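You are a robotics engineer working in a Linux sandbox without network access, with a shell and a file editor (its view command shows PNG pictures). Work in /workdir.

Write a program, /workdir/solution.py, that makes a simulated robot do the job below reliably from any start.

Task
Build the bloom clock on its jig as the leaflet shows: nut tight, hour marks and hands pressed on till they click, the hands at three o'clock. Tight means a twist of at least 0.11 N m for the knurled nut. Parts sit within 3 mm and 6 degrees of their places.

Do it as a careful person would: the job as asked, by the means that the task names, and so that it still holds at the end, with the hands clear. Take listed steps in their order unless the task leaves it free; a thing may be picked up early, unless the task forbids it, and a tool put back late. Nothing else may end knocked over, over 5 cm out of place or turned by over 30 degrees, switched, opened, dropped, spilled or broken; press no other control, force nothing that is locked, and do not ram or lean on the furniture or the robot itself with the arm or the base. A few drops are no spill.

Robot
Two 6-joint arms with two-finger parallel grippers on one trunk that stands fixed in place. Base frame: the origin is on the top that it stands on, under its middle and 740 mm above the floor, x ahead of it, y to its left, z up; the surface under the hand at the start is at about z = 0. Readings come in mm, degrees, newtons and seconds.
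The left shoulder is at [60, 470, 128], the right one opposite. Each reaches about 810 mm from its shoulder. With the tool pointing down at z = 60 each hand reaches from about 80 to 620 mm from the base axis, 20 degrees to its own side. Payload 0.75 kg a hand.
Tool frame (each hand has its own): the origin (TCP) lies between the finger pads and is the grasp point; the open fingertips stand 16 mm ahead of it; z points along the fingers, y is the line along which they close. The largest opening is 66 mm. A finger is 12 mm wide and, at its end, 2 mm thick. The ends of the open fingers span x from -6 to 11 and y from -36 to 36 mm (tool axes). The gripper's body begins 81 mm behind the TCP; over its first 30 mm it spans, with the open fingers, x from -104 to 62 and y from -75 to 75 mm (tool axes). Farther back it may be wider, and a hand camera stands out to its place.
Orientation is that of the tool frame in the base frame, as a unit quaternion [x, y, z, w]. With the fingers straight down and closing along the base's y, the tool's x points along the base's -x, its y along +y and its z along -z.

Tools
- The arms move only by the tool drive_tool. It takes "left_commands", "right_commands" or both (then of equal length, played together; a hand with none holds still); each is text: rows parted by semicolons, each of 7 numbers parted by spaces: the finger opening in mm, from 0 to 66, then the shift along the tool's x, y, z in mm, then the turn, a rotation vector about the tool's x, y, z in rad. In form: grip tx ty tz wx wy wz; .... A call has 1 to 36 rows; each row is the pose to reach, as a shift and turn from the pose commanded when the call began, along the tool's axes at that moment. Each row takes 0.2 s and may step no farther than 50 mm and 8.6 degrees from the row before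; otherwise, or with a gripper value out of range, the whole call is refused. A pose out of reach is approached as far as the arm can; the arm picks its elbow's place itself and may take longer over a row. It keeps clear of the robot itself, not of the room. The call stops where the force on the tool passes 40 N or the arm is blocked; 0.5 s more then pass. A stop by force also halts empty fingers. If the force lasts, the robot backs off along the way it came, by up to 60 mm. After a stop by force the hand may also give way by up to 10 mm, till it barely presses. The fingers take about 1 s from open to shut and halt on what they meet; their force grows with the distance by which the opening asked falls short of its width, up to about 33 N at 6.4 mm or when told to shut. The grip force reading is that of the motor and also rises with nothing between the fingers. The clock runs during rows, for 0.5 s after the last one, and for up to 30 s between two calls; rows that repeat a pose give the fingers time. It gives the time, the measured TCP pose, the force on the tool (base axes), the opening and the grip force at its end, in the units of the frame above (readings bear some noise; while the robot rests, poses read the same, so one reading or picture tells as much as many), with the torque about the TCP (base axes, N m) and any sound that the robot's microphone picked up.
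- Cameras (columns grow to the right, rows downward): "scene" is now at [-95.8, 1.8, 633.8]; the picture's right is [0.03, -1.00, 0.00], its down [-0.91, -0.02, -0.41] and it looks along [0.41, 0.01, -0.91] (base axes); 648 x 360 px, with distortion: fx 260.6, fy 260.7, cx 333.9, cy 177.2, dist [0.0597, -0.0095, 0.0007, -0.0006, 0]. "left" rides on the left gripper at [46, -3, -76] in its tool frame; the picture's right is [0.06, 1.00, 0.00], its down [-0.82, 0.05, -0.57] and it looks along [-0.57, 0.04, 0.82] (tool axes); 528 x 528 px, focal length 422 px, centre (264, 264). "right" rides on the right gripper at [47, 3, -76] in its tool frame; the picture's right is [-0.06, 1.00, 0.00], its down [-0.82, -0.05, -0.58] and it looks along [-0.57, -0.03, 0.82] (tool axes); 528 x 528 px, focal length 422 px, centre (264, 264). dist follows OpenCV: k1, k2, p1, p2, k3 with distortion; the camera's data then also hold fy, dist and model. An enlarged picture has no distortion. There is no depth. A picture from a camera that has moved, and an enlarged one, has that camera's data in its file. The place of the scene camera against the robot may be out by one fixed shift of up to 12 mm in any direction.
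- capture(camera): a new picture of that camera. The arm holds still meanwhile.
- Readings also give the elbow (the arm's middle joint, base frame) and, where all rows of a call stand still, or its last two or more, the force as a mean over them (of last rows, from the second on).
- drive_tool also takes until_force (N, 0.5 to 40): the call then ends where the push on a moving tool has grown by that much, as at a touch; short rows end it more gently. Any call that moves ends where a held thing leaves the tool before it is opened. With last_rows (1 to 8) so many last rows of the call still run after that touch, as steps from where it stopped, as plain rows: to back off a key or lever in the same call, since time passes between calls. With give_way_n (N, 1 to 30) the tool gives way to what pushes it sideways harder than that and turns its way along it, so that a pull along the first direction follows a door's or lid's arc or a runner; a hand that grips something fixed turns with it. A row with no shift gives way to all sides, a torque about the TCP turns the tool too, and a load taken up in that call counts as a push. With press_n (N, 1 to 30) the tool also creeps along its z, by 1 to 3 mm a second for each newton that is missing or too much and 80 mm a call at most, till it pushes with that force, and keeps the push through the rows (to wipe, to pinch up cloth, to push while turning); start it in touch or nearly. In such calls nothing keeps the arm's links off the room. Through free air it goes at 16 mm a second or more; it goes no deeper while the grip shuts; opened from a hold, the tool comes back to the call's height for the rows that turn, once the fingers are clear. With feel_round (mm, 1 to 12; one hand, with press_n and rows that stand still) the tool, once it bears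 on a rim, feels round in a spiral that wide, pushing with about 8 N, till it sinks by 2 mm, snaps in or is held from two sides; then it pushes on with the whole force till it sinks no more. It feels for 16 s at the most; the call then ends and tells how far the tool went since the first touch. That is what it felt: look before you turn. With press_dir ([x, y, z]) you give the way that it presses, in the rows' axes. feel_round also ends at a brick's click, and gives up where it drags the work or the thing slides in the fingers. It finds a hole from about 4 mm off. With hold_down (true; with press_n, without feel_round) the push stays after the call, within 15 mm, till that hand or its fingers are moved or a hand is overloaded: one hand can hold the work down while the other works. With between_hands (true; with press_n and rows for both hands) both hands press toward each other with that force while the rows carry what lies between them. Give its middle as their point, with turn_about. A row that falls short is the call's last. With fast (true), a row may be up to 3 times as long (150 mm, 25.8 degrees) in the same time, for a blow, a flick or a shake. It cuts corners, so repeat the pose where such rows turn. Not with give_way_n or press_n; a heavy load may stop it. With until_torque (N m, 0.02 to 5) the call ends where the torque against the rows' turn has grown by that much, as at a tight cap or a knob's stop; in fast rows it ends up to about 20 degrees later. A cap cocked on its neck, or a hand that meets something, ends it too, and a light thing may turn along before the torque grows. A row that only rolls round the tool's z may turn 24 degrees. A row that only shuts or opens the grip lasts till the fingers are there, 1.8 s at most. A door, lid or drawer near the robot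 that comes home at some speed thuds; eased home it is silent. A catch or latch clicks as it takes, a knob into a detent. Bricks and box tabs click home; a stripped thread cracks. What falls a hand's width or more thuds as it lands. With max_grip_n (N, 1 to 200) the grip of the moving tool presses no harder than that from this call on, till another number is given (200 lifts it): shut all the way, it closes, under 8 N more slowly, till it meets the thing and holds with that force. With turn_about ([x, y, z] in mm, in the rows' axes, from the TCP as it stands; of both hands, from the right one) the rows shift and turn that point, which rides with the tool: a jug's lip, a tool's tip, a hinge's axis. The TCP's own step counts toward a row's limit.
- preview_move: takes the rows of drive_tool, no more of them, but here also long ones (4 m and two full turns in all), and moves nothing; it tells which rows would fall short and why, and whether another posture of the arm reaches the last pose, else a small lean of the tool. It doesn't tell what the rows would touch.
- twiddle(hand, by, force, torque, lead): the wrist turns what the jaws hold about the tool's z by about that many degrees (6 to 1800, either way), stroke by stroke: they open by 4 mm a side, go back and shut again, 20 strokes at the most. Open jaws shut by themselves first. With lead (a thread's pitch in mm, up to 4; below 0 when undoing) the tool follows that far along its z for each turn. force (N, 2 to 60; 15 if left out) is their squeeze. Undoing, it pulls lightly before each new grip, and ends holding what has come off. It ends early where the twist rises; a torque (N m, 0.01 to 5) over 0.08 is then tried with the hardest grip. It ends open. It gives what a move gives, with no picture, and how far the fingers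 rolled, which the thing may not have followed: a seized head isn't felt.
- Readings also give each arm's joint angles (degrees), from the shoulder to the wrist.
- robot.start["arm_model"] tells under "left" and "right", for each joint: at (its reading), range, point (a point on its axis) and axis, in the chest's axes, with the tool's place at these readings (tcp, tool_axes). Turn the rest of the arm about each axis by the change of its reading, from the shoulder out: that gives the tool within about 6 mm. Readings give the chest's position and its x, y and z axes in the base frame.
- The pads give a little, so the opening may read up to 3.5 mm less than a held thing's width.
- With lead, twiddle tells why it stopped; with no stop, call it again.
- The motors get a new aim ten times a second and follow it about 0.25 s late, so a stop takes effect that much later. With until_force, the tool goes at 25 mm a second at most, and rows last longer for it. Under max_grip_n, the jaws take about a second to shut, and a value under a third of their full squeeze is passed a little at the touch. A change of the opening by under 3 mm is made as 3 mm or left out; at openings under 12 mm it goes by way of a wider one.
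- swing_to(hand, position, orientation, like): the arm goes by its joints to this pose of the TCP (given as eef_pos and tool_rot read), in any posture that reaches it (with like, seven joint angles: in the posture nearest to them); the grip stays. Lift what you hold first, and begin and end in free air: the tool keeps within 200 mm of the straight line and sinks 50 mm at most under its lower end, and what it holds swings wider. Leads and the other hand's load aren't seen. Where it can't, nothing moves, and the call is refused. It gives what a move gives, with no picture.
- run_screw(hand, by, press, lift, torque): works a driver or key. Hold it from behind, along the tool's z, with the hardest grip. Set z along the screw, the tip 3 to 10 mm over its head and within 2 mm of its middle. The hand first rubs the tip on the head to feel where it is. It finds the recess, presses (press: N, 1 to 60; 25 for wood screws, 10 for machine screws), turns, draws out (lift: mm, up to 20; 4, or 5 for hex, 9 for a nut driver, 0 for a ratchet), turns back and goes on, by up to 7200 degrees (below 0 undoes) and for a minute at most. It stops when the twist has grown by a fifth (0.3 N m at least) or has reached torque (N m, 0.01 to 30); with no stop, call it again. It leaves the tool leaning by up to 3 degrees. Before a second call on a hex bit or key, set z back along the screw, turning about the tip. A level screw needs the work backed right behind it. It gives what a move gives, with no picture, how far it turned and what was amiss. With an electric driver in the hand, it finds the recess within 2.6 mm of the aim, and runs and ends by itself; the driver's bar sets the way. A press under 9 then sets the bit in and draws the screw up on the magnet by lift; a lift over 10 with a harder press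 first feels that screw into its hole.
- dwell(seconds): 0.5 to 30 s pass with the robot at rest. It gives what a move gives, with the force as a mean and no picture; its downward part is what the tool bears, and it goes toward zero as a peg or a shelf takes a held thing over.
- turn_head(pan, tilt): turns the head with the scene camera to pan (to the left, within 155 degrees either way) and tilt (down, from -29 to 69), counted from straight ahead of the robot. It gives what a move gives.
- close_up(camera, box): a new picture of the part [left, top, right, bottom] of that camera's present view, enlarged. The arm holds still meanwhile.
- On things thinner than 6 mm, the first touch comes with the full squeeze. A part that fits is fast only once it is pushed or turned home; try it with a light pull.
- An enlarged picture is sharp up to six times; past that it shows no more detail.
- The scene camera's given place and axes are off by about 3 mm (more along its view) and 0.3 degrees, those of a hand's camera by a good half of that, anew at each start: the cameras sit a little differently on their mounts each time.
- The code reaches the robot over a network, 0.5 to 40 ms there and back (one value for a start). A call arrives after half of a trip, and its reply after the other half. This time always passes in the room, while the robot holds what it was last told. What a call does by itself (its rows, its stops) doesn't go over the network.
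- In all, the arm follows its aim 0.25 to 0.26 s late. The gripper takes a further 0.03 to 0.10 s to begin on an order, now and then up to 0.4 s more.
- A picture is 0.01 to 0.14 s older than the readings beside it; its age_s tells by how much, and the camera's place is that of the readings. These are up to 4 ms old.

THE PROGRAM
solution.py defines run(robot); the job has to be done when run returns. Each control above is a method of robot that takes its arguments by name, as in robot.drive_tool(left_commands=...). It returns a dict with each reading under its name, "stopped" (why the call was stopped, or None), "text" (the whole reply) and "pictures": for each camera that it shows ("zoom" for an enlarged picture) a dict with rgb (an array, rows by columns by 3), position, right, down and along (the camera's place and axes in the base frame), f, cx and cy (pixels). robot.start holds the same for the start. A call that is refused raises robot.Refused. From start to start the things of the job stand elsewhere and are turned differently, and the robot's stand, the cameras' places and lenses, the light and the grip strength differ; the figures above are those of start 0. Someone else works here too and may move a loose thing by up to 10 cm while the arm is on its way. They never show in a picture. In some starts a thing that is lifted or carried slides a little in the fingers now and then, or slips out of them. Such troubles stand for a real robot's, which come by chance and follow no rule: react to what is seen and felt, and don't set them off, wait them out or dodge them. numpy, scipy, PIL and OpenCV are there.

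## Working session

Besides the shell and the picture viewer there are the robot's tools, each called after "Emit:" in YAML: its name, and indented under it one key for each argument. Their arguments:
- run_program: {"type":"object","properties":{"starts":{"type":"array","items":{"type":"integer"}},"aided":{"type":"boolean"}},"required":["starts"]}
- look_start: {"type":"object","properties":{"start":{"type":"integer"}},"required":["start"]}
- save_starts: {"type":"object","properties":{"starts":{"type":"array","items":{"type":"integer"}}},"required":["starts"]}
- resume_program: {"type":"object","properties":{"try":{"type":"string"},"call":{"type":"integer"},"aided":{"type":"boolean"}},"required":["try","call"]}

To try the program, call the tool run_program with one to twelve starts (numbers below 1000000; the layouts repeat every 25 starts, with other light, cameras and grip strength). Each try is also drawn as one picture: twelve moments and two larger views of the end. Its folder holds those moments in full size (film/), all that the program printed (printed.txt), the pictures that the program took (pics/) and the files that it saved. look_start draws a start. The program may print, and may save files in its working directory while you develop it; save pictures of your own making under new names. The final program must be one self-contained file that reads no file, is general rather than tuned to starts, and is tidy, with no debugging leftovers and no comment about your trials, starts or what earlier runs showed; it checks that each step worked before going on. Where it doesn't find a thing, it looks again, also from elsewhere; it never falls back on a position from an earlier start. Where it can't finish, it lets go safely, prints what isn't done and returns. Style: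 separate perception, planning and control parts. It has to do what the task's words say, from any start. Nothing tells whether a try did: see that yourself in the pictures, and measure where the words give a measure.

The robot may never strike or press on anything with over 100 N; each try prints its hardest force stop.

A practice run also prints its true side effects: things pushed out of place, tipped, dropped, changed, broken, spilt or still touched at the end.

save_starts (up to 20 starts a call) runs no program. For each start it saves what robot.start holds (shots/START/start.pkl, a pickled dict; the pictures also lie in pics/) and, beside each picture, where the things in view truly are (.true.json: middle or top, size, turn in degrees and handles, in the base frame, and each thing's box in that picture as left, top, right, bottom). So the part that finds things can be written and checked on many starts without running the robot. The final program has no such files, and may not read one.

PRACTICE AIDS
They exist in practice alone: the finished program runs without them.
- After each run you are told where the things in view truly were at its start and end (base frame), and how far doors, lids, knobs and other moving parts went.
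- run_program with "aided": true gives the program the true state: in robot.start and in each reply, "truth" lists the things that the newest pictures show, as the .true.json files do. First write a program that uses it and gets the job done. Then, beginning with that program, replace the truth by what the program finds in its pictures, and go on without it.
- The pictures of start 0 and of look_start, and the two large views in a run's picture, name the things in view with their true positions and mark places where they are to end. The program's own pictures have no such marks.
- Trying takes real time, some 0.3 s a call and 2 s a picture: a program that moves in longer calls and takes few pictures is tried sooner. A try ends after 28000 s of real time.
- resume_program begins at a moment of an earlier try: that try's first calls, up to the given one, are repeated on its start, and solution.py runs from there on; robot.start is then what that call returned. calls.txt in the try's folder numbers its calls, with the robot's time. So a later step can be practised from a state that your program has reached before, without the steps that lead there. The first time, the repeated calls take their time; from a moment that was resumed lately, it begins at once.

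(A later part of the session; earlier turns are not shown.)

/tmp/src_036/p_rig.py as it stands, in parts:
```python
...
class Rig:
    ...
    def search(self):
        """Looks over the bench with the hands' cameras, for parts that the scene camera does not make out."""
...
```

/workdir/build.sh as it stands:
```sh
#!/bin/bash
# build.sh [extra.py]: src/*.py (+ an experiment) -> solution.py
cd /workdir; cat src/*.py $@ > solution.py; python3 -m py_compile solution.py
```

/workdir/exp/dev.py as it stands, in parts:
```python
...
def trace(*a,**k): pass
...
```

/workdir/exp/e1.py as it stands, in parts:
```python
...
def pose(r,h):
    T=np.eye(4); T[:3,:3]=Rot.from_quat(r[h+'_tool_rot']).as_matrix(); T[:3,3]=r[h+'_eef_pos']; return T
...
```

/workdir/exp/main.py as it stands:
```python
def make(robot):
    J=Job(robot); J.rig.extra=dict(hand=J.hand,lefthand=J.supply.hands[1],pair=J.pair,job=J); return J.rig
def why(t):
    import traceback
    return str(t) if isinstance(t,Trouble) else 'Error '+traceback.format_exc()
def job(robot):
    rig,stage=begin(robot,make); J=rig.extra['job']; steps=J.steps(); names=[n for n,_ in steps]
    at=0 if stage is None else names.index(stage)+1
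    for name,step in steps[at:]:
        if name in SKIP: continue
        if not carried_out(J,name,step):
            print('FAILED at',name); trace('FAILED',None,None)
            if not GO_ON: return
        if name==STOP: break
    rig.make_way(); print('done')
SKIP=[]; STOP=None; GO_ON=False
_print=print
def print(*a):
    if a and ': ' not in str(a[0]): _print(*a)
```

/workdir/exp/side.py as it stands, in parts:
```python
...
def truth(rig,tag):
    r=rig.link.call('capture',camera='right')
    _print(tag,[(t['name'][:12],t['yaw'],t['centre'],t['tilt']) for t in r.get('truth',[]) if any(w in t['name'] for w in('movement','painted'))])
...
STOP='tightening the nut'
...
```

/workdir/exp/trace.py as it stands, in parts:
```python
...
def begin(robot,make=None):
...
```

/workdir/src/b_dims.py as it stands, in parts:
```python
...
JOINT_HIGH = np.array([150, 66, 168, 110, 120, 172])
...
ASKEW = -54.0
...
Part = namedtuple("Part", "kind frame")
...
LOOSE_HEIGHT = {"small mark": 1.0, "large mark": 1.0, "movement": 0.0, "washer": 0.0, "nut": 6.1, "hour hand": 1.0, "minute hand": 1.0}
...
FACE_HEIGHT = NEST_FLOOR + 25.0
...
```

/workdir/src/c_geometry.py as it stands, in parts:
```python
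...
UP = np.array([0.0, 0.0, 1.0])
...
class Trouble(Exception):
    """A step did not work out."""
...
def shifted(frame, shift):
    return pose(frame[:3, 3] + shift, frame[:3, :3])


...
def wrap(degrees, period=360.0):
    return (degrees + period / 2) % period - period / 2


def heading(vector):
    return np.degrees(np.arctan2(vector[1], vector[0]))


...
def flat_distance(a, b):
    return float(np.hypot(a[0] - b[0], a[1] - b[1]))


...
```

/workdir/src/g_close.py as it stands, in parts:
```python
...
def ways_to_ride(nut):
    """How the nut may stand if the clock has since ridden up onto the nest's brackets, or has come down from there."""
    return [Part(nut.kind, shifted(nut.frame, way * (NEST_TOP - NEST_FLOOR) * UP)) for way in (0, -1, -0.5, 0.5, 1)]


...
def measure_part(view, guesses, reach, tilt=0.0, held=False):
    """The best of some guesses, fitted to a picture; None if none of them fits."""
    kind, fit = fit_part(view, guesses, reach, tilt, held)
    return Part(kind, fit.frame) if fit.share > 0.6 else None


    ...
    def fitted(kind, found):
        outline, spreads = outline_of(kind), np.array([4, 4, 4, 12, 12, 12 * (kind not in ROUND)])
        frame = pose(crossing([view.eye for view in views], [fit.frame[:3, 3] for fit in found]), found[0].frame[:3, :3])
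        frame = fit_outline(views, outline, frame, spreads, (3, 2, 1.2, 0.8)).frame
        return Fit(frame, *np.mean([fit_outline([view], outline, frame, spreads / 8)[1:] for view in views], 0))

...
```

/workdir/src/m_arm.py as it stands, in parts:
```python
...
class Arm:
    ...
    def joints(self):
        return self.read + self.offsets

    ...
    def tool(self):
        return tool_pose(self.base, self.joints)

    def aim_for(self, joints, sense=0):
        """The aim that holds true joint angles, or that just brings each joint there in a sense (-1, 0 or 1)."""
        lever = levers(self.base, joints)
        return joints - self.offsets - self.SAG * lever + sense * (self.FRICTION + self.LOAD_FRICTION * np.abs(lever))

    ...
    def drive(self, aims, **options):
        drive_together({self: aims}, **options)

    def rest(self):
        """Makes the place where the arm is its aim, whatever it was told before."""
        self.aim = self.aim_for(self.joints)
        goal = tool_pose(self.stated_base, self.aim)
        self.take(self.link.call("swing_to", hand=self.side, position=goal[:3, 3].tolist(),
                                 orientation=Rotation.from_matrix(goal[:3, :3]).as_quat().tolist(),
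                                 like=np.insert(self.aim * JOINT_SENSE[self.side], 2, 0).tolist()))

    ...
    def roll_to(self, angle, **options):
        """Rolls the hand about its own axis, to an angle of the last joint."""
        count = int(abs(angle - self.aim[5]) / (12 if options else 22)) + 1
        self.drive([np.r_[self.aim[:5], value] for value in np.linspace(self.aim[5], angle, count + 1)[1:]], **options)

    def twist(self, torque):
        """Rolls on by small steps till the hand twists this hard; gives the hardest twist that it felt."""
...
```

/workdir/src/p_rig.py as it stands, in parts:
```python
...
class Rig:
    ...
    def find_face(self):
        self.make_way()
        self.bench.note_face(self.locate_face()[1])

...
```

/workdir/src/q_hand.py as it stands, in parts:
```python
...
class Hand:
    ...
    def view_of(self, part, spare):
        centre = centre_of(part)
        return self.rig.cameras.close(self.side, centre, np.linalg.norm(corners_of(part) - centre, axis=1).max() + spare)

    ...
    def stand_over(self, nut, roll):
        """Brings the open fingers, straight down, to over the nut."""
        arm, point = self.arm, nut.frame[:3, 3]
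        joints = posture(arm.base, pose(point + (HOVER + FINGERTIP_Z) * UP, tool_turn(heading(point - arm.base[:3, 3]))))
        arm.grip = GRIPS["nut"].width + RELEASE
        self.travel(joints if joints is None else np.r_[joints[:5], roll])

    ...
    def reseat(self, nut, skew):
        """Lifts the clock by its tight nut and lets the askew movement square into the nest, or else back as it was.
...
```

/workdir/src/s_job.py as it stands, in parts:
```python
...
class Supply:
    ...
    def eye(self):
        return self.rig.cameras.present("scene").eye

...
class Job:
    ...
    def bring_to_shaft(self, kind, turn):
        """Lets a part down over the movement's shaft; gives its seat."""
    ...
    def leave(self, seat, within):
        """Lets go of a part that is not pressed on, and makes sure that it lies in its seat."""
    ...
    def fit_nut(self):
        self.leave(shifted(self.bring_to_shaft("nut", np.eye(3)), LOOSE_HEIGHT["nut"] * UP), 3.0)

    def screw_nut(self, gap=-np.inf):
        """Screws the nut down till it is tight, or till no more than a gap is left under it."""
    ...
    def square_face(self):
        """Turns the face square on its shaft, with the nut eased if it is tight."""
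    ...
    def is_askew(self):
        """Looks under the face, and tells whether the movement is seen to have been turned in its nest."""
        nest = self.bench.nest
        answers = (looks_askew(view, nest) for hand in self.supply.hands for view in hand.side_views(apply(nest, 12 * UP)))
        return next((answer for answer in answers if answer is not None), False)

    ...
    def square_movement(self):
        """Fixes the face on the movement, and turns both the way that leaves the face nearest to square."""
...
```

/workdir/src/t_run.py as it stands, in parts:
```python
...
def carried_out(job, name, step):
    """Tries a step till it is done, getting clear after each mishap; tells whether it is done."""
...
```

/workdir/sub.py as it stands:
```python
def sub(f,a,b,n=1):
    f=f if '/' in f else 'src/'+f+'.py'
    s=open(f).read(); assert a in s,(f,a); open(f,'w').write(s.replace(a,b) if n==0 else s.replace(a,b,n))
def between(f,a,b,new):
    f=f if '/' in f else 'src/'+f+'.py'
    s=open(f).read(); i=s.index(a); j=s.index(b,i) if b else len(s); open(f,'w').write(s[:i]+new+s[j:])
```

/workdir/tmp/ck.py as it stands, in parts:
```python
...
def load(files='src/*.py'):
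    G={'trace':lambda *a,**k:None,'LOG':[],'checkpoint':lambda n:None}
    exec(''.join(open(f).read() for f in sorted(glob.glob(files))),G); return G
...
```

View /workdir/runs/081_start14/film.png

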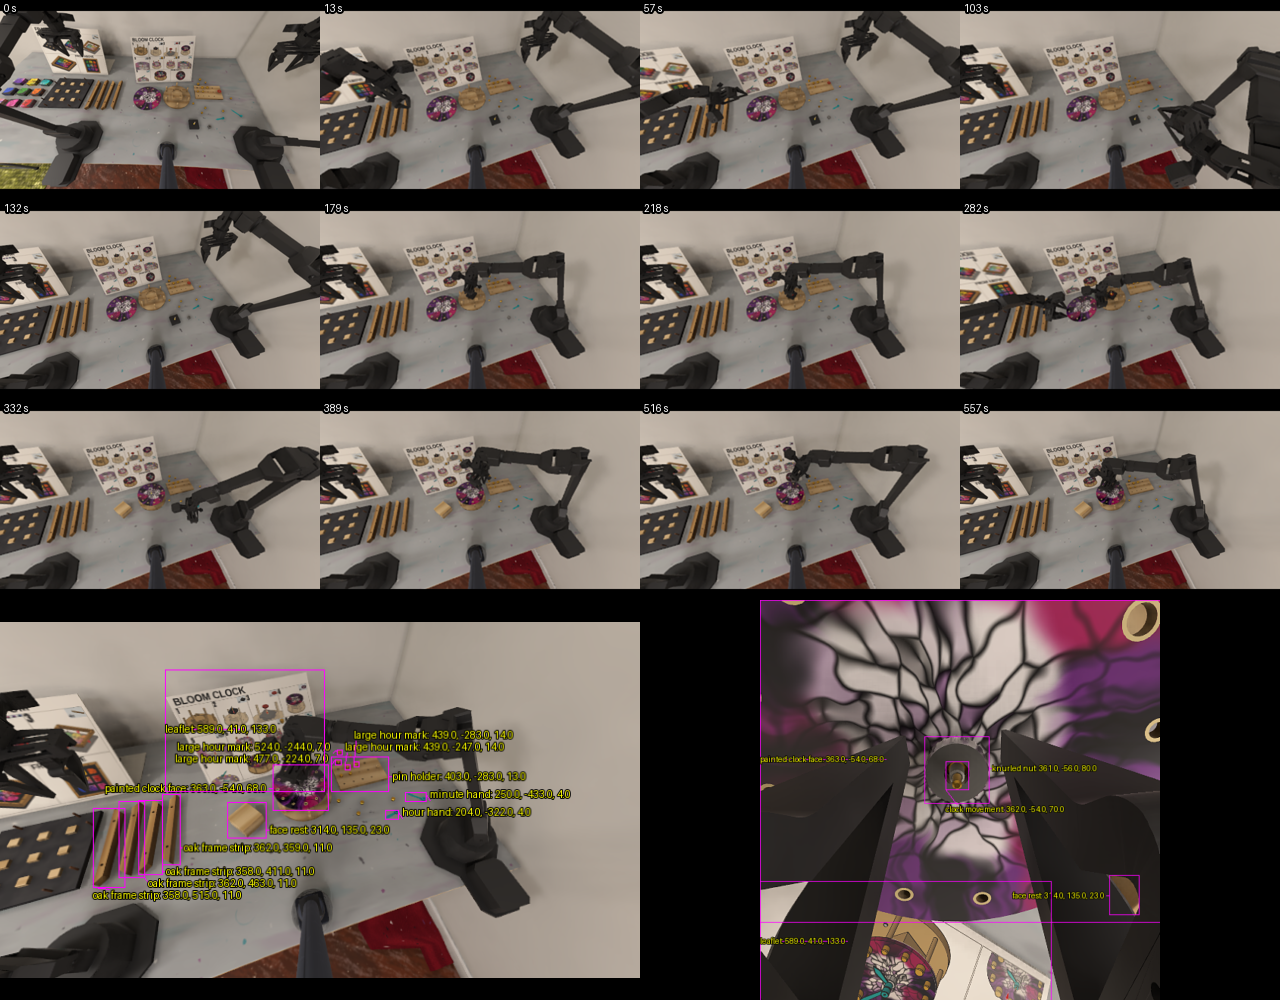

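```bash
cd /workdir; awk '$1>343 && $1<364' runs/081_start14/drive.txt | cut -c1-230; ls runs/081_start14/v06*.pkl; cat tmp/show.py | head -40
```

```text
343.2 r n=17 [364.54 -45.81 123.31] q=[54.2 36.5 55.6 -0.  88.6 -5.8] F=[ 8.3 11.1  3.7] op=20.9 gf=25.0  
345.2 r n=7 [354.59 -59.51 111.93] q=[54.1 32.8 64.1  0.3 84.1 -6. ] F=[-2.7 -5.1 -2.3] op=20.9 gf=25.4  
347.0 r n=6 [354.99 -59.45  97.74] q=[54.2 33.4 65.8  0.1 81.9 -6. ] F=[ 1.8  1.5 -0.5] op=20.9 gf=24.5  
348.1 r n=3 [352.59 -58.95  98.13] q=[54.4 33.3 65.9  0.2 82.2 -6.2] F=[-5.7 -8.9 -4.6] op=20.9 gf=25.2  
349.2 r n=3 [354.99 -59.14  98.34] q=[54.2 33.3 65.9 -0.  81.7 -6.1] F=[-3.6 -4.5 -3.5] op=20.9 gf=24.8  
350.4 r n=3 [354.89 -59.35  98.54] q=[54.2 33.3 65.9  0.  81.9 -6.1] F=[-1.3 -0.8 -2.7] op=20.9 gf=25.4  
351.5 r n=3 [354.49 -59.85  98.94] q=[54.2 33.4 65.6  0.  82.4 -6.2] F=[-2.3 -2.8 -2.3] op=20.9 gf=25.0  
353.5 r n=7 [355.3  -60.98  88.25] q=[54.  34.7 65.4  0.1 82.5 -6.3] F=[-3.6 -4.7  1.5] op=19.2 gf=24.8  
354.2 r n=1 [354.61 -61.78  88.36] q=[54.1 34.7 65.5  0.1 82.8 -6.3] F=[-5.9 -7.9 -4.6] op=19.2 gf=25.1  
355.3 r n=2 [354.61 -61.68  88.76] q=[54.1 34.7 65.4  0.1 82.8 -6.3] F=[-3.5 -6.3 -3.3] op=30.0 gf=0.1  
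357.5 r n=8 [355.6  -59.98 116.85] q=[54.1 34.3 60.7  0.1 87.9 -6.2] F=[-2.6 -4.3 -3. ] op=30.0 gf=0.1  
359.9 r n=9 [355.27 -59.71 162.35] q=[54.1 34.  52.4  0.  96.4 -6.2] F=[6.8 9.  4. ] op=30.0 gf=0.1  
363.3 r n=14 [ 299.02 -375.53  302.03] q=[ 21.4 -17.5  94.1   0.1 103.2  21.3] F=[3.4 2.6 3.6] op=30.0 gf=0.1  
runs/081_start14/v061.pkl
runs/081_start14/v068.pkl
runs/081_start14/v069.pkl
import sys,pickle,glob,numpy as np
from PIL import Image
out=sys.argv[1]; tag=sys.argv[2]; size=int(sys.argv[3]); rows=[]
for d in sys.argv[4:]:
    ims=[]
    for f in sorted(glob.glob(d+'/v*.pkl')):
        x=pickle.load(open(f,'rb'))
        if x[0]==tag: ims.append(np.array(Image.fromarray(x[1]['rgb']).resize((size,size))))
    rows.append(ims)
n=max(map(len,rows))
Image.fromarray(np.concatenate([np.concatenate(r+[np.zeros((size,size,3),np.uint8)]*(n-len(r)),1) for r in rows],0)).save(out)
```

```bash
cd /workdir; cat tmp/sv.py; grep -n "def measure_part" -A12 src/g_close.py; grep -n "def fit_part" -A22 src/g_close.py; python3 - <<'EOF'
import pickle,numpy as np
from PIL import Image
ims=[np.array(Image.fromarray(pickle.load(open(f'runs/081_start14/v0{n}.pkl','rb'))[1]['rgb']).resize((450,450))) for n in (57,61)]
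Image.fromarray(np.concatenate(ims,1)).save('tmp/a.png')
EOF
```

```text
import sys; sys.path.insert(0,'tmp')
from ck import *
from PIL import Image
G=load(); globals().update({k:v for k,v in G.items() if not k.startswith('__')})
def views(d,tag='side'):
    out=[]
    for f in sorted(glob.glob(d+'/v*.pkl')):
        x=pickle.load(open(f,'rb'))
        if x[0]==tag:
            v=View.__new__(View); v.__dict__.update(x[1]); v.rgb=v.rgb.astype(np.float32); out.append((v,x[3],x[4]))
    return out
def strip(v,jig,half=50,lo=30,hi=60,per=5):
    c=apply(jig,46*UP); fw=unit((c-v.eye)*[1,1,0]); rt=np.cross(fw,UP)
    a,z=np.meshgrid(np.arange(-half,half,1/per),np.arange(hi,lo,-1/per))
    P=c*[1,1,0]+a[...,None]*rt+z[...,None]*UP
    return v.sample(v.rgb,v.project(P)),P
if __name__=='__main__':
    rows=[]
    V={d:views('runs/078_start%d'%d) for d in (3,16,8,6)}
    for k in range(6):
        rows.append(np.concatenate([np.pad(strip(V[d][k][0],V[d][k][1]['jig'],lo=26,hi=56,per=4.8)[0],((2,2),(2,2),(0,0))) for d in V],1))
    im=np.concatenate(rows,0); im=255*(np.clip(im/110,0,1))**0.7
    Image.fromarray(im.astype(np.uint8)).save('tmp/a.png')
242:def measure_part(view, guesses, reach, tilt=0.0, held=False):
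243-    """The best of some guesses, fitted to a picture; None if none of them fits."""
244-    kind, fit = fit_part(view, guesses, reach, tilt, held)
245-    return Part(kind, fit.frame) if fit.share > 0.6 else None
246-
247-
248-def measure_lying(view, part):
249-    """The kind and the fit of a part that was found roughly, if it lies on a level top, be that higher or lower than was thought."""
250-    kind, fit = fit_part(view, ways_to_lie(part), 16 if part.kind == "movement" else 10)
251-    turns = (0, 0, 0 if kind in ROUND else 3) if abs(fit.frame[2, 2]) > 0.97 else (4, 4, 0)
252-    free = fit_outline([view], outline_of(kind), fit.frame, (8, 8, 8, *turns))
253-    LOG.append(("free", round(fit.share, 2), round(free.share, 2), round(free.frame[2, 3] - fit.frame[2, 3], 1)))
254-    on_other_top = abs(free.frame[2, 3] - fit.frame[2, 3]) > 2.5 and free.frame[2, 3] > -1.5
223:def fit_part(view, guesses, reach, tilt=0.0, held=False):
224-    """The kind and the fit of the best of some guesses.
225-
226-    The part is sought within reach across the line of sight, and its axis within the tilt.
227-    Unless it is held, it keeps the height that was guessed.
228-    """
229-    found = [(search_outline(view, outline_of(guess.kind), guess.frame, reach), guess) for guess in guesses]
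230-    found.sort(key=lambda item: -evidence(item[0]))
231-    fits = []
232-    for (frame, _, _), (kind, guess) in found[:4]:
233-        if not held:
234-            frame = pose(view.on_plane(view.project(frame[:3, 3]), guess[2, 3]), frame[:3, :3])
235-        lean = max(tilt, 5.0 if abs(frame[2, 2]) < 0.9 and len(guesses) > 1 else 0.0)
236-        spin = 0.0 if kind in ROUND else 3.0
237-        fits.append((kind, fit_outline([view], outline_of(kind), frame, (2, 2, 2 * held, lean, lean, spin))))
238-    LOG[:] = [(round(f.share, 2), k[:2], round(angle_between(f.frame[:3, 2], UP))) for k, f in fits]
239-    return max(fits, key=lambda item: evidence(item[1]))
240-
241-
242-def measure_part(view, guesses, reach, tilt=0.0, held=False):
243-    """The best of some guesses, fitted to a picture; None if none of them fits."""
244-    kind, fit = fit_part(view, guesses, reach, tilt, held)
245-    return Part(kind, fit.frame) if fit.share > 0.6 else None
```

View /workdir/tmp/a.png

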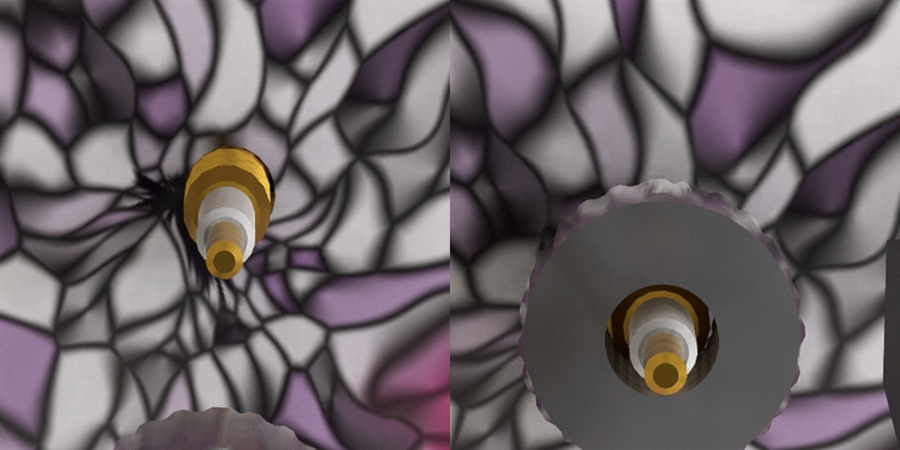

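```bash
cd /workdir; cat > tmp/ed.py <<'EOF'
from sub import *
between('q_hand','    def grip_nut(self','        tips = seen.frame','''    def see_nut(self, nut):
        """The nut as it is seen on the shaft; if it is not where it was, the clock may have shifted or may lean."""
        for reach, lean in ((4, 1.0), (12, 6.0)):
            view = self.view_of(nut, reach + 2)
            seen = measure_part(view, ways_to_ride(nut), reach, lean, held=True)
            trace("nut", view, seen, part=nut)
            if seen is not None and flat_distance(seen.frame[:3, 3], nut.frame[:3, 3]) < 12:
                return seen
        raise Trouble("the nut is not to be seen on the shaft")

    def grip_nut(self, nut, roll):
        """Takes hold of the nut on its thread, with the wrist at a roll; gives the nut as it is seen."""
        arm = self.arm
        arm.roll_to(roll)
        seen = self.see_nut(nut)
''')
between('s_job','    def fit_nut(self','    def screw_nut','''    def fit_nut(self):
        nut = Part("nut", shifted(self.bring_to_shaft("nut", np.eye(3)), LOOSE_HEIGHT["nut"] * UP))
        try:
            self.leave(nut.frame, 3.0)
        except Trouble:
            self.bench.fitted.append(self.hand.see_nut(nut))

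''')
EOF
PYTHONPATH=. python3 tmp/ed.py; grep -n "35[3-9]\.[0-9]" runs/081_start14/calls.txt | cut -c1-120 | tail -12; ls ckpt | grep 081_start14
```

```text
290:290 353.5 s drive_tool
291:291 354.2 s drive_tool
292:292 355.3 s drive_tool
293:293 357.5 s drive_tool
294:294 357.5 s close_up
295:295 359.9 s drive_tool
081_start14_123_182.1.pkl
081_start14_207_262.6.pkl
081_start14_246_306.5.pkl
081_start14_84_138.8.pkl
```

```bash
cd /workdir; cat > exp/lean.py <<'EOF'
def job(robot):
    rig,stage=begin(robot,make); J=rig.extra['job']; h=J.hand
    for a in rig.arms.values(): a.aim=a.aim_for(a.joints)
    h.arm.grip=30.0; h.arm.rest(); rig.arms['left'].rest()
    J.bench.loose=[p for p in J.bench.loose if p.kind!='nut']
    truth(rig,'begin')
    J.bench.fitted.append(h.see_nut(Part('nut',pose([353.53,-61.29,71.1]))))
    steps=J.steps(); names=[n for n,_ in steps]
    for name,step in steps[names.index('nut')+1:]:
        if not carried_out(J,name,step): print('FAILED at',name); break
        if name==STOP: break
    J.hand.stand_over(J.bench.fitted[-1],0); truth(J.rig,'end')
EOF
./build.sh exp/trace.py exp/main.py exp/side.py exp/lean.py
```

```text
(no output)
```

Emit:
resume_program:
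  try: "081_start14"
  call: 293
  aided: true

```text
start 14: the program ran to its end; ended at 1757 s after 1089 calls; force stops 0; side effects: none; picture: runs/082_start14/film.png
truly, at the start (base frame, mm): clock movement middle [159.0, -157.0, 25.0], turned -178.0 degrees; rubber washer middle [403.0, -357.0, 23.0], turned -90.0 degrees; painted clock face middle [314.0, 135.0, 48.0], turned -55.0 degrees; knurled nut middle [150.0, -249.0, 5.0], turned -77.0 degrees; large hour mark middle [477.0, -224.0, 7.0], turned -157.0 degrees; large hour mark middle [439.0, -247.0, 14.0], turned -90.0 degrees; small hour mark middle [256.0, -352.0, 7.0], turned -82.0 degrees; small hour mark middle [356.0, -428.0, 7.0], turned -12.0 degrees; large hour mark middle [439.0, -283.0, 14.0], turned -90.0 degrees; large hour mark middle [524.0, -244.0, 7.0], turned -88.0 degrees; hour hand middle [204.0, -322.0, 4.0], turned 102.0 degrees; minute hand middle [250.0, -433.0, 4.0], turned -44.0 degrees; oak frame strip middle [362.0, 463.0, 11.0], turned -179.0 degrees; oak frame strip middle [358.0, 515.0, 11.0], turned 0.0 degrees; oak frame strip middle [358.0, 411.0, 11.0], turned -1.0 degrees; oak frame strip middle [362.0, 359.0, 11.0], turned 180.0 degrees
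truly, at the end (base frame, mm): clock movement middle [358.0, -60.0, 65.0], turned 89.0 degrees; painted clock face middle [358.0, -60.0, 62.0], turned -92.0 degrees; knurled nut middle [358.0, -60.0, 69.0], turned -75.0 degrees; large hour mark middle [477.0, -224.0, 7.0], turned -157.0 degrees; large hour mark middle [439.0, -247.0, 14.0], turned -90.0 degrees; large hour mark middle [439.0, -283.0, 14.0], turned -90.0 degrees; large hour mark middle [524.0, -244.0, 7.0], turned -88.0 degrees; hour hand middle [204.0, -322.0, 4.0], turned 102.0 degrees; minute hand middle [250.0, -433.0, 4.0], turned -44.0 degrees; face rest middle [314.0, 135.0, 23.0], turned -55.0 degrees; leaflet middle [589.0, 41.0, 133.0], turned -86.0 degrees; pin holder middle [403.0, -283.0, 13.0], turned -90.0 degrees; oak frame strip middle [362.0, 359.0, 11.0], turned 180.0 degrees; oak frame strip middle [358.0, 411.0, 11.0], turned -1.0 degrees; oak frame strip middle [362.0, 463.0, 11.0], turned -179.0 degrees; oak frame strip middle [358.0, 515.0, 11.0], turned 0.0 degrees
resumed /workdir/ckpt/044_start14_292_333.4.pkl 357.5
begin [('clock moveme', 141.0, [362.0, -54.0, 70.0], 11), ('painted cloc', -90.0, [363.0, -54.0, 68.0], 5)]
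before [('clock moveme', 126.0, [358.0, -60.0, 65.0], 0), ('painted cloc', -93.0, [358.0, -60.0, 62.0], 0)]
twisted [('clock moveme', 125.0, [358.0, -60.0, 67.0], 1), ('painted cloc', -93.0, [358.0, -60.0, 64.0], 1)]
after [('clock moveme', 89.0, [358.0, -60.0, 65.0], 0), ('painted cloc', -130.0, [358.0, -60.0, 62.0], 0)]
end [('clock moveme', 89.0, [358.0, -60.0, 65.0], 0), ('painted cloc', -92.0, [358.0, -60.0, 62.0], 0)]
```

```bash
cd /workdir; cp tmp/final_073.py solution.py; grep -v "twist\|settle" runs/082_start14/trace.txt | cut -c1-130 | head -120
```

```text
 57 t=359 nut nut [356.41 -58.6   79.45] tilt 0.6 [(0.8, 'nu', 1), (0.0, 'nu', 0), (0.0, 'nu', 0), (0.0, 'nu', 1)] d=[2.88 2.69 8.
 58 t=366 nut nut [357.15 -56.71  74.05] tilt 1.9 [(0.69, 'nu', 2), (0.75, 'nu', 2), (0.73, 'nu', 2), (0.56, 'nu', 0)] d=[ 0.74  1
 60 t=373 centred shift=[-2.2  -3.98 -0.  ]
 61 t=388 nut nut [354.57 -60.42  73.96] tilt 3.7 [(0.78, 'nu', 4), (0.69, 'nu', 2), (0.61, 'nu', 2), (0.77, 'nu', 3)] d=[-0.38  0
 63 t=406 nut nut [353.   -60.78  74.21] tilt 6.1 [(0.81, 'nu', 6), (0.83, 'nu', 6), (0.81, 'nu', 6), (0.83, 'nu', 6)] d=[-1.57 -0
 65 t=422 nut nut [354.73 -61.33  69.78] tilt 1.6 [(0.91, 'nu', 3), (0.89, 'nu', 2), (0.95, 'nu', 2), (0.0, 'nu', 6)] d=[ 1.72 -0.
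 67 t=441 nut nut [355.04 -61.04  68.82] tilt 0.2 [(0.92, 'nu', 0), (0.92, 'nu', 0), (0.92, 'nu', 0), (0.94, 'nu', 0)] d=[ 0.31  0
 69 t=460 nut nut [355.78 -60.35  67.79] tilt 0.1 [(0.92, 'nu', 0), (0.94, 'nu', 0), (0.94, 'nu', 0), (0.94, 'nu', 0)] d=[ 0.74  0
 71 t=476 nut nut [355.69 -61.07  67.  ] tilt 0.3 [(0.92, 'nu', 0), (0.94, 'nu', 0), (0.92, 'nu', 0), (0.92, 'nu', 0)] d=[-0.1  -0
== checkpoint screwing the nut down call 364 t=491.1
 73 t=495 square yaw=-12.73 z=65.17
 74 t=505 face off=[-0.05  0.02  0.11] turn=[-0.01 -0.   -0.  ] z=65.27
 75 t=514 face off=[-0.19  0.48 -0.07] turn=[ 0.01  0.08 -2.84] z=65.1
 76 t=516 face off=[ 0.07 -0.02 -0.26] turn=[-0.02  0.05 -0.14] z=64.91
 77 t=532 square yaw=0.29 z=65.16
 78 t=542 nut nut [354.91 -61.44  66.23] tilt 0.2 [(0.91, 'nu', 0), (0.92, 'nu', 0), (0.89, 'nu', 0), (0.92, 'nu', 0)] d=[-0.78 -0
 80 t=563 nut nut [355.02 -60.7   65.06] tilt 0.1 [(0.89, 'nu', 0), (0.89, 'nu', 0), (0.88, 'nu', 0), (0.89, 'nu', 0)] d=[ 0.11  0
 82 t=571 met h=-0.15
 95 t=595 square yaw=-2.63 z=65.07
 96 t=601 side share=0.85 v=[15.2  43.52 23.04 15.09]
 97 t=609 nut nut [355.26 -60.54  65.02] tilt 0.2 [(0.86, 'nu', 0), (0.88, 'nu', 0), (0.84, 'nu', 0), (0.84, 'nu', 0)] d=[0.24 0.1
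 99 t=620 met h=0.01
140 t=670 nut nut [355.22 -60.65  65.03] tilt 0.2 [(0.97, 'nu', 0), (0.97, 'nu', 0), (0.97, 'nu', 0), (0.97, 'nu', 0)] d=[-0.04 -0
142 t=674 met h=0.02
183 t=723 nut nut [355.2  -60.59  64.89] tilt 0.3 [(1.0, 'nu', 0), (1.0, 'nu', 0), (1.0, 'nu', 0), (1.0, 'nu', 0)] d=[-0.02  0.06 
185 t=729 met h=-0.12
226 t=778 nut nut [355.08 -60.45  64.94] tilt 0.4 [(0.97, 'nu', 0), (0.97, 'nu', 0), (0.97, 'nu', 0), (0.97, 'nu', 0)] d=[-0.12  0
228 t=784 met h=-0.07
269 t=833 nut nut [355.26 -60.46  64.91] tilt 0.3 [(0.97, 'nu', 0), (0.97, 'nu', 0), (0.95, 'nu', 0), (0.95, 'nu', 0)] d=[ 0.18 -0
271 t=846 met h=-0.1
312 t=895 nut nut [355.25 -60.73  65.04] tilt 0.0 [(0.94, 'nu', 0), (0.95, 'nu', 0), (0.94, 'nu', 0), (0.94, 'nu', 0)] d=[-0.01 -0
314 t=900 met h=0.04
355 t=950 nut nut [355.3  -60.23  65.28] tilt 0.2 [(0.95, 'nu', 0), (0.95, 'nu', 0), (0.95, 'nu', 0), (0.97, 'nu', 0)] d=[0.05 0.5
357 t=954 met h=0.27
398 t=1003 nut nut [355.4  -60.63  65.16] tilt 0.1 [(0.95, 'nu', 0), (0.97, 'nu', 0), (0.95, 'nu', 0), (0.95, 'nu', 0)] d=[ 0.1  -
400 t=1010 met h=0.16
441 t=1059 nut nut [355.06 -60.7   65.31] tilt 0.3 [(0.95, 'nu', 0), (0.95, 'nu', 0), (0.95, 'nu', 0), (0.95, 'nu', 0)] d=[-0.34 -
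443 t=1064 met h=0.31
484 t=1113 nut nut [355.1  -60.72  65.03] tilt 0.2 [(0.94, 'nu', 0), (0.95, 'nu', 0), (0.94, 'nu', 0), (0.0, 'nu', 1)] d=[ 0.04 -0
486 t=1118 met h=0.03
527 t=1167 nut nut [355.35 -60.02  65.22] tilt 0.1 [(0.98, 'nu', 0), (0.98, 'nu', 0), (0.98, 'nu', 0), (0.98, 'nu', 0)] d=[0.25 0.
529 t=1172 met h=0.22
570 t=1221 nut nut [355.1  -60.72  65.31] tilt 0.2 [(0.95, 'nu', 0), (0.95, 'nu', 0), (0.94, 'nu', 0), (0.94, 'nu', 0)] d=[-0.25 -
572 t=1227 met h=0.31
613 t=1276 nut nut [355.2  -60.78  65.27] tilt 0.0 [(0.97, 'nu', 0), (0.97, 'nu', 0), (0.98, 'nu', 0), (0.98, 'nu', 0)] d=[ 0.11 -
615 t=1288 met h=0.27
656 t=1337 nut nut [355.07 -60.61  65.15] tilt 0.1 [(0.94, 'nu', 0), (0.94, 'nu', 0), (0.94, 'nu', 0), (0.92, 'nu', 0)] d=[-0.13  
658 t=1345 met h=0.15
699 t=1393 TROUBLE why=the nut does not come down
700 t=1402 square yaw=-3.24 z=65.07
701 t=1412 face off=[-0.02  0.04  0.09] turn=[ 0.    0.01 -0.  ] z=65.16
702 t=1421 face off=[-0.2   0.43  0.15] turn=[-0.18  0.04  0.57] z=65.23
703 t=1437 square yaw=0.51 z=65.03
704 t=1446 nut nut [355.35 -60.1   65.15] tilt 0.1 [(0.91, 'nu', 0), (0.92, 'nu', 0), (0.92, 'nu', 0), (0.89, 'nu', 0)] d=[0.28 0.
706 t=1457 met h=0.08
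721 t=1485 square yaw=-3.31 z=65.11
722 t=1491 side share=0.87 v=[14.43 41.16 21.97 13.97]
723 t=1500 nut nut [355.34 -60.42  65.21] tilt 0.2 [(0.89, 'nu', 0), (0.91, 'nu', 0), (0.86, 'nu', 0), (0.89, 'nu', 0)] d=[-0.02 -
725 t=1513 met h=0.21
766 t=1570 side share=0.87 v=[15.54 44.3  23.36 15.76]
767 t=1580 reseat skew=36.0
768 t=1581 nut nut [355.03 -60.79  65.07] tilt 0.3 [(0.89, 'nu', 0), (0.91, 'nu', 0), (0.91, 'nu', 0), (0.91, 'nu', 1)] d=[-0.3  -
775 t=1606 sunk off=[-0.95 -0.45  4.77]
776 t=1608 sunk off=[-0.44 -0.24  0.57]
777 t=1616 square yaw=-39.93 z=65.16
778 t=1622 side share=0.84 v=[ 14.07  41.59  52.04 132.39]
779 t=1632 nut nut [355.12 -60.53  65.23] tilt 0.2 [(0.92, 'nu', 0), (0.92, 'nu', 0), (0.86, 'nu', 0), (0.92, 'nu', 0)] d=[-0.22 -
781 t=1658 face off=[0.01 0.   0.01] turn=[-0.02 -0.01 -0.01] z=65.18
782 t=1669 face off=[-1.01  1.1   0.85] turn=[ 0.5   0.67 -1.12] z=66.02
783 t=1671 face off=[0.63 0.09 0.05] turn=[0.21 0.34 0.12] z=65.22
784 t=1687 square yaw=0.33 z=65.17
785 t=1697 nut nut [355.38 -61.02  65.7 ] tilt 0.1 [(0.89, 'nu', 0), (0.91, 'nu', 0), (0.86, 'nu', 1), (0.92, 'nu', 0)] d=[ 0.26 -
787 t=1711 met h=0.24
809 t=1744 square yaw=-1.61 z=65.09
810 t=1750 side share=0.85 v=[ 16.97  47.46  55.75 143.34]
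== checkpoint tightening the nut call 1379 t=1751.2
```

```bash
cd /workdir; cat > tmp/tw.py <<'EOF'
import sys,glob,re,numpy as np
for d in sorted(sum((glob.glob(a) for a in sys.argv[1:]),[])):
    try: L=open(d+'/trace.txt').read().split('\n')
    except: continue
    seq=[];cur=None
    for l in L:
        if ' twist ' in l:
            q=float(re.search(r'q=(\S+)',l)[1]); tq=[float(x) for x in re.search(r'tq=\[(.*)\]',l)[1].split()]
            if cur is None: cur=[]; seq.append(cur)
            cur.append((q,tq[2]))
        else: cur=None
    if seq: print(d[5:],' | '.join(f"n={len(c)} dq={c[-1][0]-c[0][0]:.0f} max={max(t for _,t in c):.2f} med={np.median([t for _,t in c]):.2f}" for c in seq[:9]))
EOF
python3 tmp/tw.py 'runs/06[4-9]*' 'runs/07*' 'runs/08*'; sed -n '/ 99 t=620/,/140 t=670/p' runs/082_start14/trace.txt | cut -c1-80 | head -44;  awk '$1>606 && $1<626' runs/082_start14/drive.txt | cut -c1-200
```

```text
064_start109 n=4 dq=1 max=0.28 med=0.20
064_start116 n=10 dq=3 max=0.26 med=0.15
067_start116 n=7 dq=2 max=0.29 med=0.12
067_start119 n=11 dq=3 max=0.24 med=0.19 | n=7 dq=2 max=0.28 med=0.13
069_start107 n=10 dq=3 max=0.25 med=0.12 | n=15 dq=5 max=0.23 med=0.17
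069_start132 n=21 dq=6 max=0.22 med=0.17
069_start135 n=7 dq=2 max=0.25 med=0.09
069_start138 n=9 dq=2 max=0.23 med=0.14
071_start132 n=23 dq=7 max=0.23 med=0.17
071_start146 n=5 dq=1 max=0.26 med=0.17
071_start150 n=9 dq=3 max=0.23 med=0.13
071_start157 n=15 dq=5 max=0.24 med=0.18
073_start146 n=8 dq=3 max=0.26 med=0.20
073_start163 n=9 dq=3 max=0.25 med=0.17
073_start164 n=21 dq=7 max=0.24 med=0.18
073_start171 n=6 dq=2 max=0.28 med=0.14
073_start173 n=6 dq=2 max=0.25 med=0.17
073_start176 n=4 dq=1 max=0.23 med=0.16
078_start16 n=14 dq=4 max=0.24 med=0.16
078_start3 n=7 dq=2 max=0.26 med=0.12
078_start6 n=11 dq=3 max=0.33 med=0.12 | n=17 dq=6 max=0.23 med=0.10 | n=14 dq=4 max=0.26 med=0.13 | n=27 dq=8 max=0.22 med=0.12 | n=12 dq=4 max=0.26 med=0.10 | n=12 dq=3 max=0.22 med=0.14 | n=27 dq=9 max=0.29 med=0.12 | n=13 dq=5 max=0.24 med=0.12 | n=34 dq=10 max=0.28 med=0.15
078_start8 n=13 dq=4 max=0.26 med=0.11
079_start0 n=8 dq=2 max=0.27 med=0.14
079_start16 n=12 dq=3 max=0.25 med=0.19 | n=13 dq=3 max=0.28 med=0.19 | n=10 dq=2 max=0.24 med=0.14 | n=11 dq=4 max=0.24 med=0.17
079_start2 n=10 dq=3 max=0.23 med=0.14 | n=40 dq=14 max=0.20 med=0.11 | n=11 dq=3 max=0.26 med=0.13 | n=8 dq=2 max=0.24 med=0.14 | n=7 dq=2 max=0.24 med=0.20 | n=6 dq=2 max=0.24 med=0.12
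079_start6 n=11 dq=4 max=0.23 med=0.15
079_start8 n=7 dq=2 max=0.26 med=0.17 | n=40 dq=13 max=0.20 med=0.13 | n=40 dq=13 max=0.17 med=0.10 | n=21 dq=7 max=0.25 med=0.16 | n=19 dq=5 max=0.24 med=0.16 | n=8 dq=2 max=0.26 med=0.15 | n=40 dq=12 max=0.21 med=0.15 | n=40 dq=12 max=0.21 med=0.12 | n=8 dq=2 max=0.27 med=0.13
080_start13 n=26 dq=8 max=0.26 med=0.16 | n=24 dq=8 max=0.30 med=0.10 | n=10 dq=3 max=0.24 med=0.17
080_start2 n=15 dq=5 max=0.23 med=0.11 | n=40 dq=13 max=0.18 med=0.08 | n=14 dq=4 max=0.23 med=0.11 | n=10 dq=3 max=0.23 med=0.12
080_start5 n=12 dq=3 max=0.23 med=0.14 | n=15 dq=4 max=0.26 med=0.16 | n=40 dq=13 max=0.22 med=0.15 | n=13 dq=4 max=0.23 med=0.12
080_start6 n=15 dq=5 max=0.27 med=0.13 | n=40 dq=13 max=0.19 med=0.09 | n=11 dq=4 max=0.24 med=0.13
080_start8 n=19 dq=5 max=0.25 med=0.14 | n=40 dq=13 max=0.21 med=0.14 | n=10 dq=3 max=0.29 med=0.17
080_start9 n=17 dq=5 max=0.25 med=0.16 | n=13 dq=4 max=0.23 med=0.13 | n=12 dq=4 max=0.27 med=0.16
081_start17 n=22 dq=6 max=0.26 med=0.12 | n=40 dq=13 max=0.15 med=0.10 | n=40 dq=14 max=0.16 med=0.10 | n=40 dq=13 max=0.15 med=0.10 | n=7 dq=2 max=0.22 med=0.12 | n=6 dq=1 max=0.20 med=0.03 | n=10 dq=4 max=0.24 med=0.15
081_start20 n=16 dq=5 max=0.22 med=0.17 | n=40 dq=13 max=0.20 med=0.12 | n=3 dq=0 max=0.21 med=0.11 | n=9 dq=3 max=0.22 med=0.19
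081_start21 n=5 dq=1 max=0.23 med=0.15 | n=6 dq=1 max=0.15 med=0.04 | n=9 dq=3 max=0.27 med=0.17
081_start5 n=24 dq=8 max=0.24 med=0.17 | n=5 dq=1 max=0.12 med=0.04
081_start6 n=15 dq=4 max=0.23 med=0.15 | n=5 dq=1 max=0.12 med=0.07
082_start14 n=12 dq=4 max=0.23 med=0.12 | n=40 dq=15 max=0.16 med=0.09 | n=40 dq=13 max=0.15 med=0.08 | n=40 dq=14 max=0.18 med=0.10 | n=40 dq=14 max=0.16 med=0.08 | n=40 dq=14 max=0.17 med=0.10 | n=40 dq=14 max=0.18 med=0.06 | n=40 dq=15 max=0.14 med=0.08 | n=40 dq=12 max=0.15 med=0.09
 99 t=620 met h=0.01
100 t=622 twist q=-147.13 tq=[ 0.22 -0.21  0.07]
101 t=623 twist q=-146.08 tq=[ 0.02 -0.05  0.09]
102 t=624 twist q=-145.38 tq=[ 0.21 -0.19  0.05]
103 t=626 twist q=-145.27 tq=[ 0.2  -0.23  0.05]
104 t=627 twist q=-144.68 tq=[ 0.18 -0.25  0.1 ]
105 t=628 twist q=-144.14 tq=[ 0.04 -0.18  0.11]
106 t=629 twist q=-143.45 tq=[-0.17  0.34  0.06]
107 t=630 twist q=-143.33 tq=[-0.08  0.    0.1 ]
108 t=631 twist q=-142.93 tq=[-0.14  0.01  0.09]
109 t=632 twist q=-142.38 tq=[ 0.01 -0.15  0.13]
110 t=634 twist q=-141.84 tq=[ 0.06 -0.17  0.1 ]
111 t=635 twist q=-141.74 tq=[-0.15  0.04  0.07]
112 t=636 twist q=-141.32 tq=[-0.17 -0.01  0.1 ]
113 t=637 twist q=-140.69 tq=[-0.2   0.07  0.08]
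114 t=638 twist q=-140.68 tq=[-0.03 -0.09  0.11]
115 t=639 twist q=-140.0 tq=[-0.04 -0.05  0.13]
116 t=640 twist q=-140.0 tq=[-0.01 -0.06  0.09]
117 t=642 twist q=-139.42 tq=[ 0.07 -0.09  0.14]
118 t=643 twist q=-139.3 tq=[ 0.03 -0.1   0.09]
119 t=644 twist q=-138.83 tq=[ 0.05 -0.08  0.12]
120 t=645 twist q=-138.28 tq=[ 0.03 -0.1   0.11]
121 t=646 twist q=-138.28 tq=[ 0.1  -0.22  0.07]
122 t=647 twist q=-137.82 tq=[ 0.04 -0.08  0.11]
123 t=648 twist q=-137.7 tq=[ 0.06 -0.23  0.08]
124 t=649 twist q=-137.13 tq=[ 0.03 -0.05  0.08]
125 t=651 twist q=-137.03 tq=[ 0.02 -0.1   0.09]
126 t=652 twist q=-136.4 tq=[ 0.05 -0.08  0.08]
127 t=653 twist q=-136.46 tq=[ 0.04 -0.1   0.09]
128 t=654 twist q=-135.54 tq=[-0.06  0.   -0.03]
129 t=655 twist q=-135.44 tq=[-0.05 -0.07 -0.03]
130 t=656 twist q=-135.2 tq=[-0.05 -0.08  0.05]
131 t=657 twist q=-134.86 tq=[-0.04 -0.09  0.06]
132 t=658 twist q=-134.42 tq=[ 0.03 -0.12  0.09]
133 t=660 twist q=-134.3 tq=[ 0.   -0.06  0.09]
134 t=661 twist q=-133.85 tq=[-0.01 -0.01  0.09]
135 t=662 twist q=-133.73 tq=[-0.02 -0.06  0.12]
136 t=663 twist q=-133.16 tq=[-0.04 -0.04  0.12]
137 t=664 twist q=-133.17 tq=[ 0.06 -0.07  0.12]
138 t=665 twist q=-132.71 tq=[ 0.01 -0.08  0.15]
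139 t=666 twist q=-132.25 tq=[ 0.   -0.06  0.16]
140 t=670 nut nut [355.22 -60.65  65.03] tilt 0.2 [(0.97, 'nu', 0), (0.97, 'nu',
608.5 r n=33 [355.03 -61.03 107.74] q=[  53.9   32.    66.4    0.4   81.8 -150. ] F=[-1.7 -4.7 -3.2] op=30.6 gf=0.1  
609.2 r n=1 [356.03 -61.03 107.55] q=[  53.9   32.    66.4    0.2   81.7 -149. ] F=[ 2.9  3.6 -0.5] op=30.6 gf=0.1  
611.3 r n=7 [354.45 -60.    86.56] q=[  54.2   32.9   69.     0.1   78.3 -148.6] F=[-1.1 -1.3 -1.6] op=30.6 gf=0.0  
612.4 r n=3 [355.45 -60.7   86.56] q=[  54.    32.9   69.     0.1   78.3 -148.8] F=[4.  5.1 2.3] op=30.6 gf=0.1  
613.5 r n=3 [355.85 -60.2   84.06] q=[  54.1   33.1   69.1    0.    77.8 -148.8] F=[ 0.9  1.1 -0.4] op=30.6 gf=0.0  
614.7 r n=3 [355.06 -61.81  83.87] q=[  54.1   33.2   69.    -0.    78.5 -148.8] F=[ 0.2  0.1 -1.1] op=30.6 gf=0.1  
615.8 r n=3 [354.96 -61.31  84.07] q=[  54.1   33.1   69.1    0.1   78.3 -148.8] F=[-0.4 -0.7 -0.9] op=30.6 gf=0.0  
616.9 r n=3 [355.15 -60.11  84.46] q=[  54.1   33.1   69.     0.2   78.1 -148.8] F=[-4.9 -6.2 -4.3] op=30.6 gf=0.0  
618.1 r n=2 [355.25 -60.61  84.66] q=[  54.    33.1   69.     0.3   78.2 -148.9] F=[-6.2 -8.6 -0.3] op=20.9 gf=25.1  
618.8 r n=1 [355.15 -60.41  84.46] q=[  54.1   33.2   68.9    0.2   78.3 -148.9] F=[-11.3 -15.4   0.8] op=20.9 gf=24.6  
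620.4 r n=26 [355.16 -61.01  84.37] q=[  54.    33.3   68.6    0.2   78.7 -147.2] F=[-6.8 -9.3  0. ] op=20.9 gf=25.2  
621.1 r n=1 [355.16 -61.01  84.26] q=[  54.    33.4   68.6    0.2   78.8 -147.1] F=[-3.  -2.2  5. ] op=20.9 gf=24.9  
622.3 r n=3 [355.16 -61.01  84.26] q=[  54.    33.4   68.6    0.2   78.8 -147.1] F=[ -9.1 -11.6   0.5] op=20.9 gf=25.4  
623.4 r n=3 [355.16 -60.91  84.17] q=[  54.1   33.4   68.5    0.1   78.8 -146.1] F=[-1.2 -2.1  4.7] op=20.9 gf=25.2  
624.5 r n=3 [355.16 -60.81  84.17] q=[  54.1   33.4   68.5    0.1   78.8 -145.4] F=[-7.2 -9.9  1. ] op=20.9 gf=24.7  
625.7 r n=3 [355.16 -60.81  84.17] q=[  54.1   33.4   68.5    0.1   78.8 -145.3] F=[-10.5 -12.2   0. ] op=20.9 gf=25.3  
```

```bash
cd /workdir; cat > tmp/ed.py <<'EOF'
from sub import *
between('m_arm','    def twist(self','    def set_grip','''    def twist(self, torque):
        """Rolls on by small steps till the hand twists this hard, or has slipped far; gives the hardest twist that it felt."""
        felt, end = 0.0, min(self.aim[5] + 35, JOINT_HIGH[5])
        while felt < torque and self.aim[5] < end:
            self.drive([self.aim + max(torque - felt, 0.08) / self.STIFFNESS[5] * np.eye(6)[5]] * 3)
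            felt = max(felt, -np.dot(self.reply[self.side + "_ft_torque"], self.tool[:3, 2]))
            trace("twist", None, None, q=self.joints[5], tq=self.reply[self.side + "_ft_torque"])
        return felt

''')
between('s_job','    def face_turn','    def measure_face','''    def square_movement(self, turn):
        """Fixes the face, which is turned by so much, on the askew movement; or, if it is fixed, turns both toward square."""
        hand, nut = self.hand, self.bench.fitted[-1]
        if self.tight:
            hand.stand_over(nut, 0)
            if hand.reseat(nut, min((ASKEW, ASKEW + 90), key=lambda skew: abs(turn - skew))):
                return
        self.screw_nut()

    def tighten_nut(self):
        """Tightens the nut on the face, which has to be square before and after; so has the movement, which may ride up."""
        bench = self.bench
        for _ in range(12):
            self.rig.find_face()
            turn = wrap(heading(bench.face[:3, 0]) - heading(bench.jig[:3, 0]))
            trace("square", None, None, yaw=turn, z=bench.face[2, 3])
            if bench.face[2, 3] > FACE_HEIGHT + 4:
                self.screw_nut()
            elif (self.tight or abs(turn) > 15) and self.is_askew():
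                self.square_movement(turn)
            elif abs(turn) > (3.0 if self.tight else 2.0):
                self.square_face()
            elif self.tight:
                return
            else:
                self.screw_nut()
        raise Trouble("the face can't be fixed square")

''')
EOF
PYTHONPATH=. python3 tmp/ed.py; grep -n "face_turn" src/*.py; sed -n '/def drive_together/,$p' src/m_arm.py | head -20
```

```text
def drive_together(aims, **options):
    """Sends joint aims, one for each row, to one arm or to both."""
    aims = short_steps(aims)
    link, count = next((arm.link, len(rows)) for arm, rows in aims.items())
    for first in range(0, count, 36):
        parts = {arm: rows[first:first + 36] for arm, rows in aims.items()}
        reply = link.call("drive_tool", **{arm.side + "_commands": arm.rows(rows) for arm, rows in parts.items()}, **options)
        for arm, rows in parts.items():
            arm.take(reply)
            arm.aim = np.array(rows[-1])
        if reply["stopped"] or "out of reach" in reply["text"]:
            for arm in aims:
                arm.rest()
        if reply["stopped"]:
            raise Stopped(f"an arm was stopped: {reply['stopped']}")
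```

```bash
cd /workdir; cat > tmp/ed.py <<'EOF'
from sub import *
between('m_arm','    def twist(self','    def set_grip','''    def twist(self, torque):
        """Rolls on by small steps till the hand twists this hard, or has slipped far; gives the hardest twist that it felt."""
        felt = 0.0
        for _ in range(100):
            self.drive([self.aim + max(torque - felt, 0.08) / self.STIFFNESS[5] * np.eye(6)[5]] * 3)
            felt = max(felt, -np.dot(self.reply[self.side + "_ft_torque"], self.tool[:3, 2]))
            trace("twist", None, None, q=self.joints[5], tq=self.reply[self.side + "_ft_torque"])
            if felt >= torque or self.aim[5] > JOINT_HIGH[5]:
                break
        return felt

''')
EOF
PYTHONPATH=. python3 tmp/ed.py; sed -i 's/^STAGE,FACE=.*/STAGE,FACE={14:(45,0),17:(45,0),6:(41,41),10:(45,0),12:(45,45),22:(45,0)}.get(START,(0,0))/' exp/side.py; ./build.sh exp/trace.py exp/main.py exp/side.py
```

```text
(no output)
```

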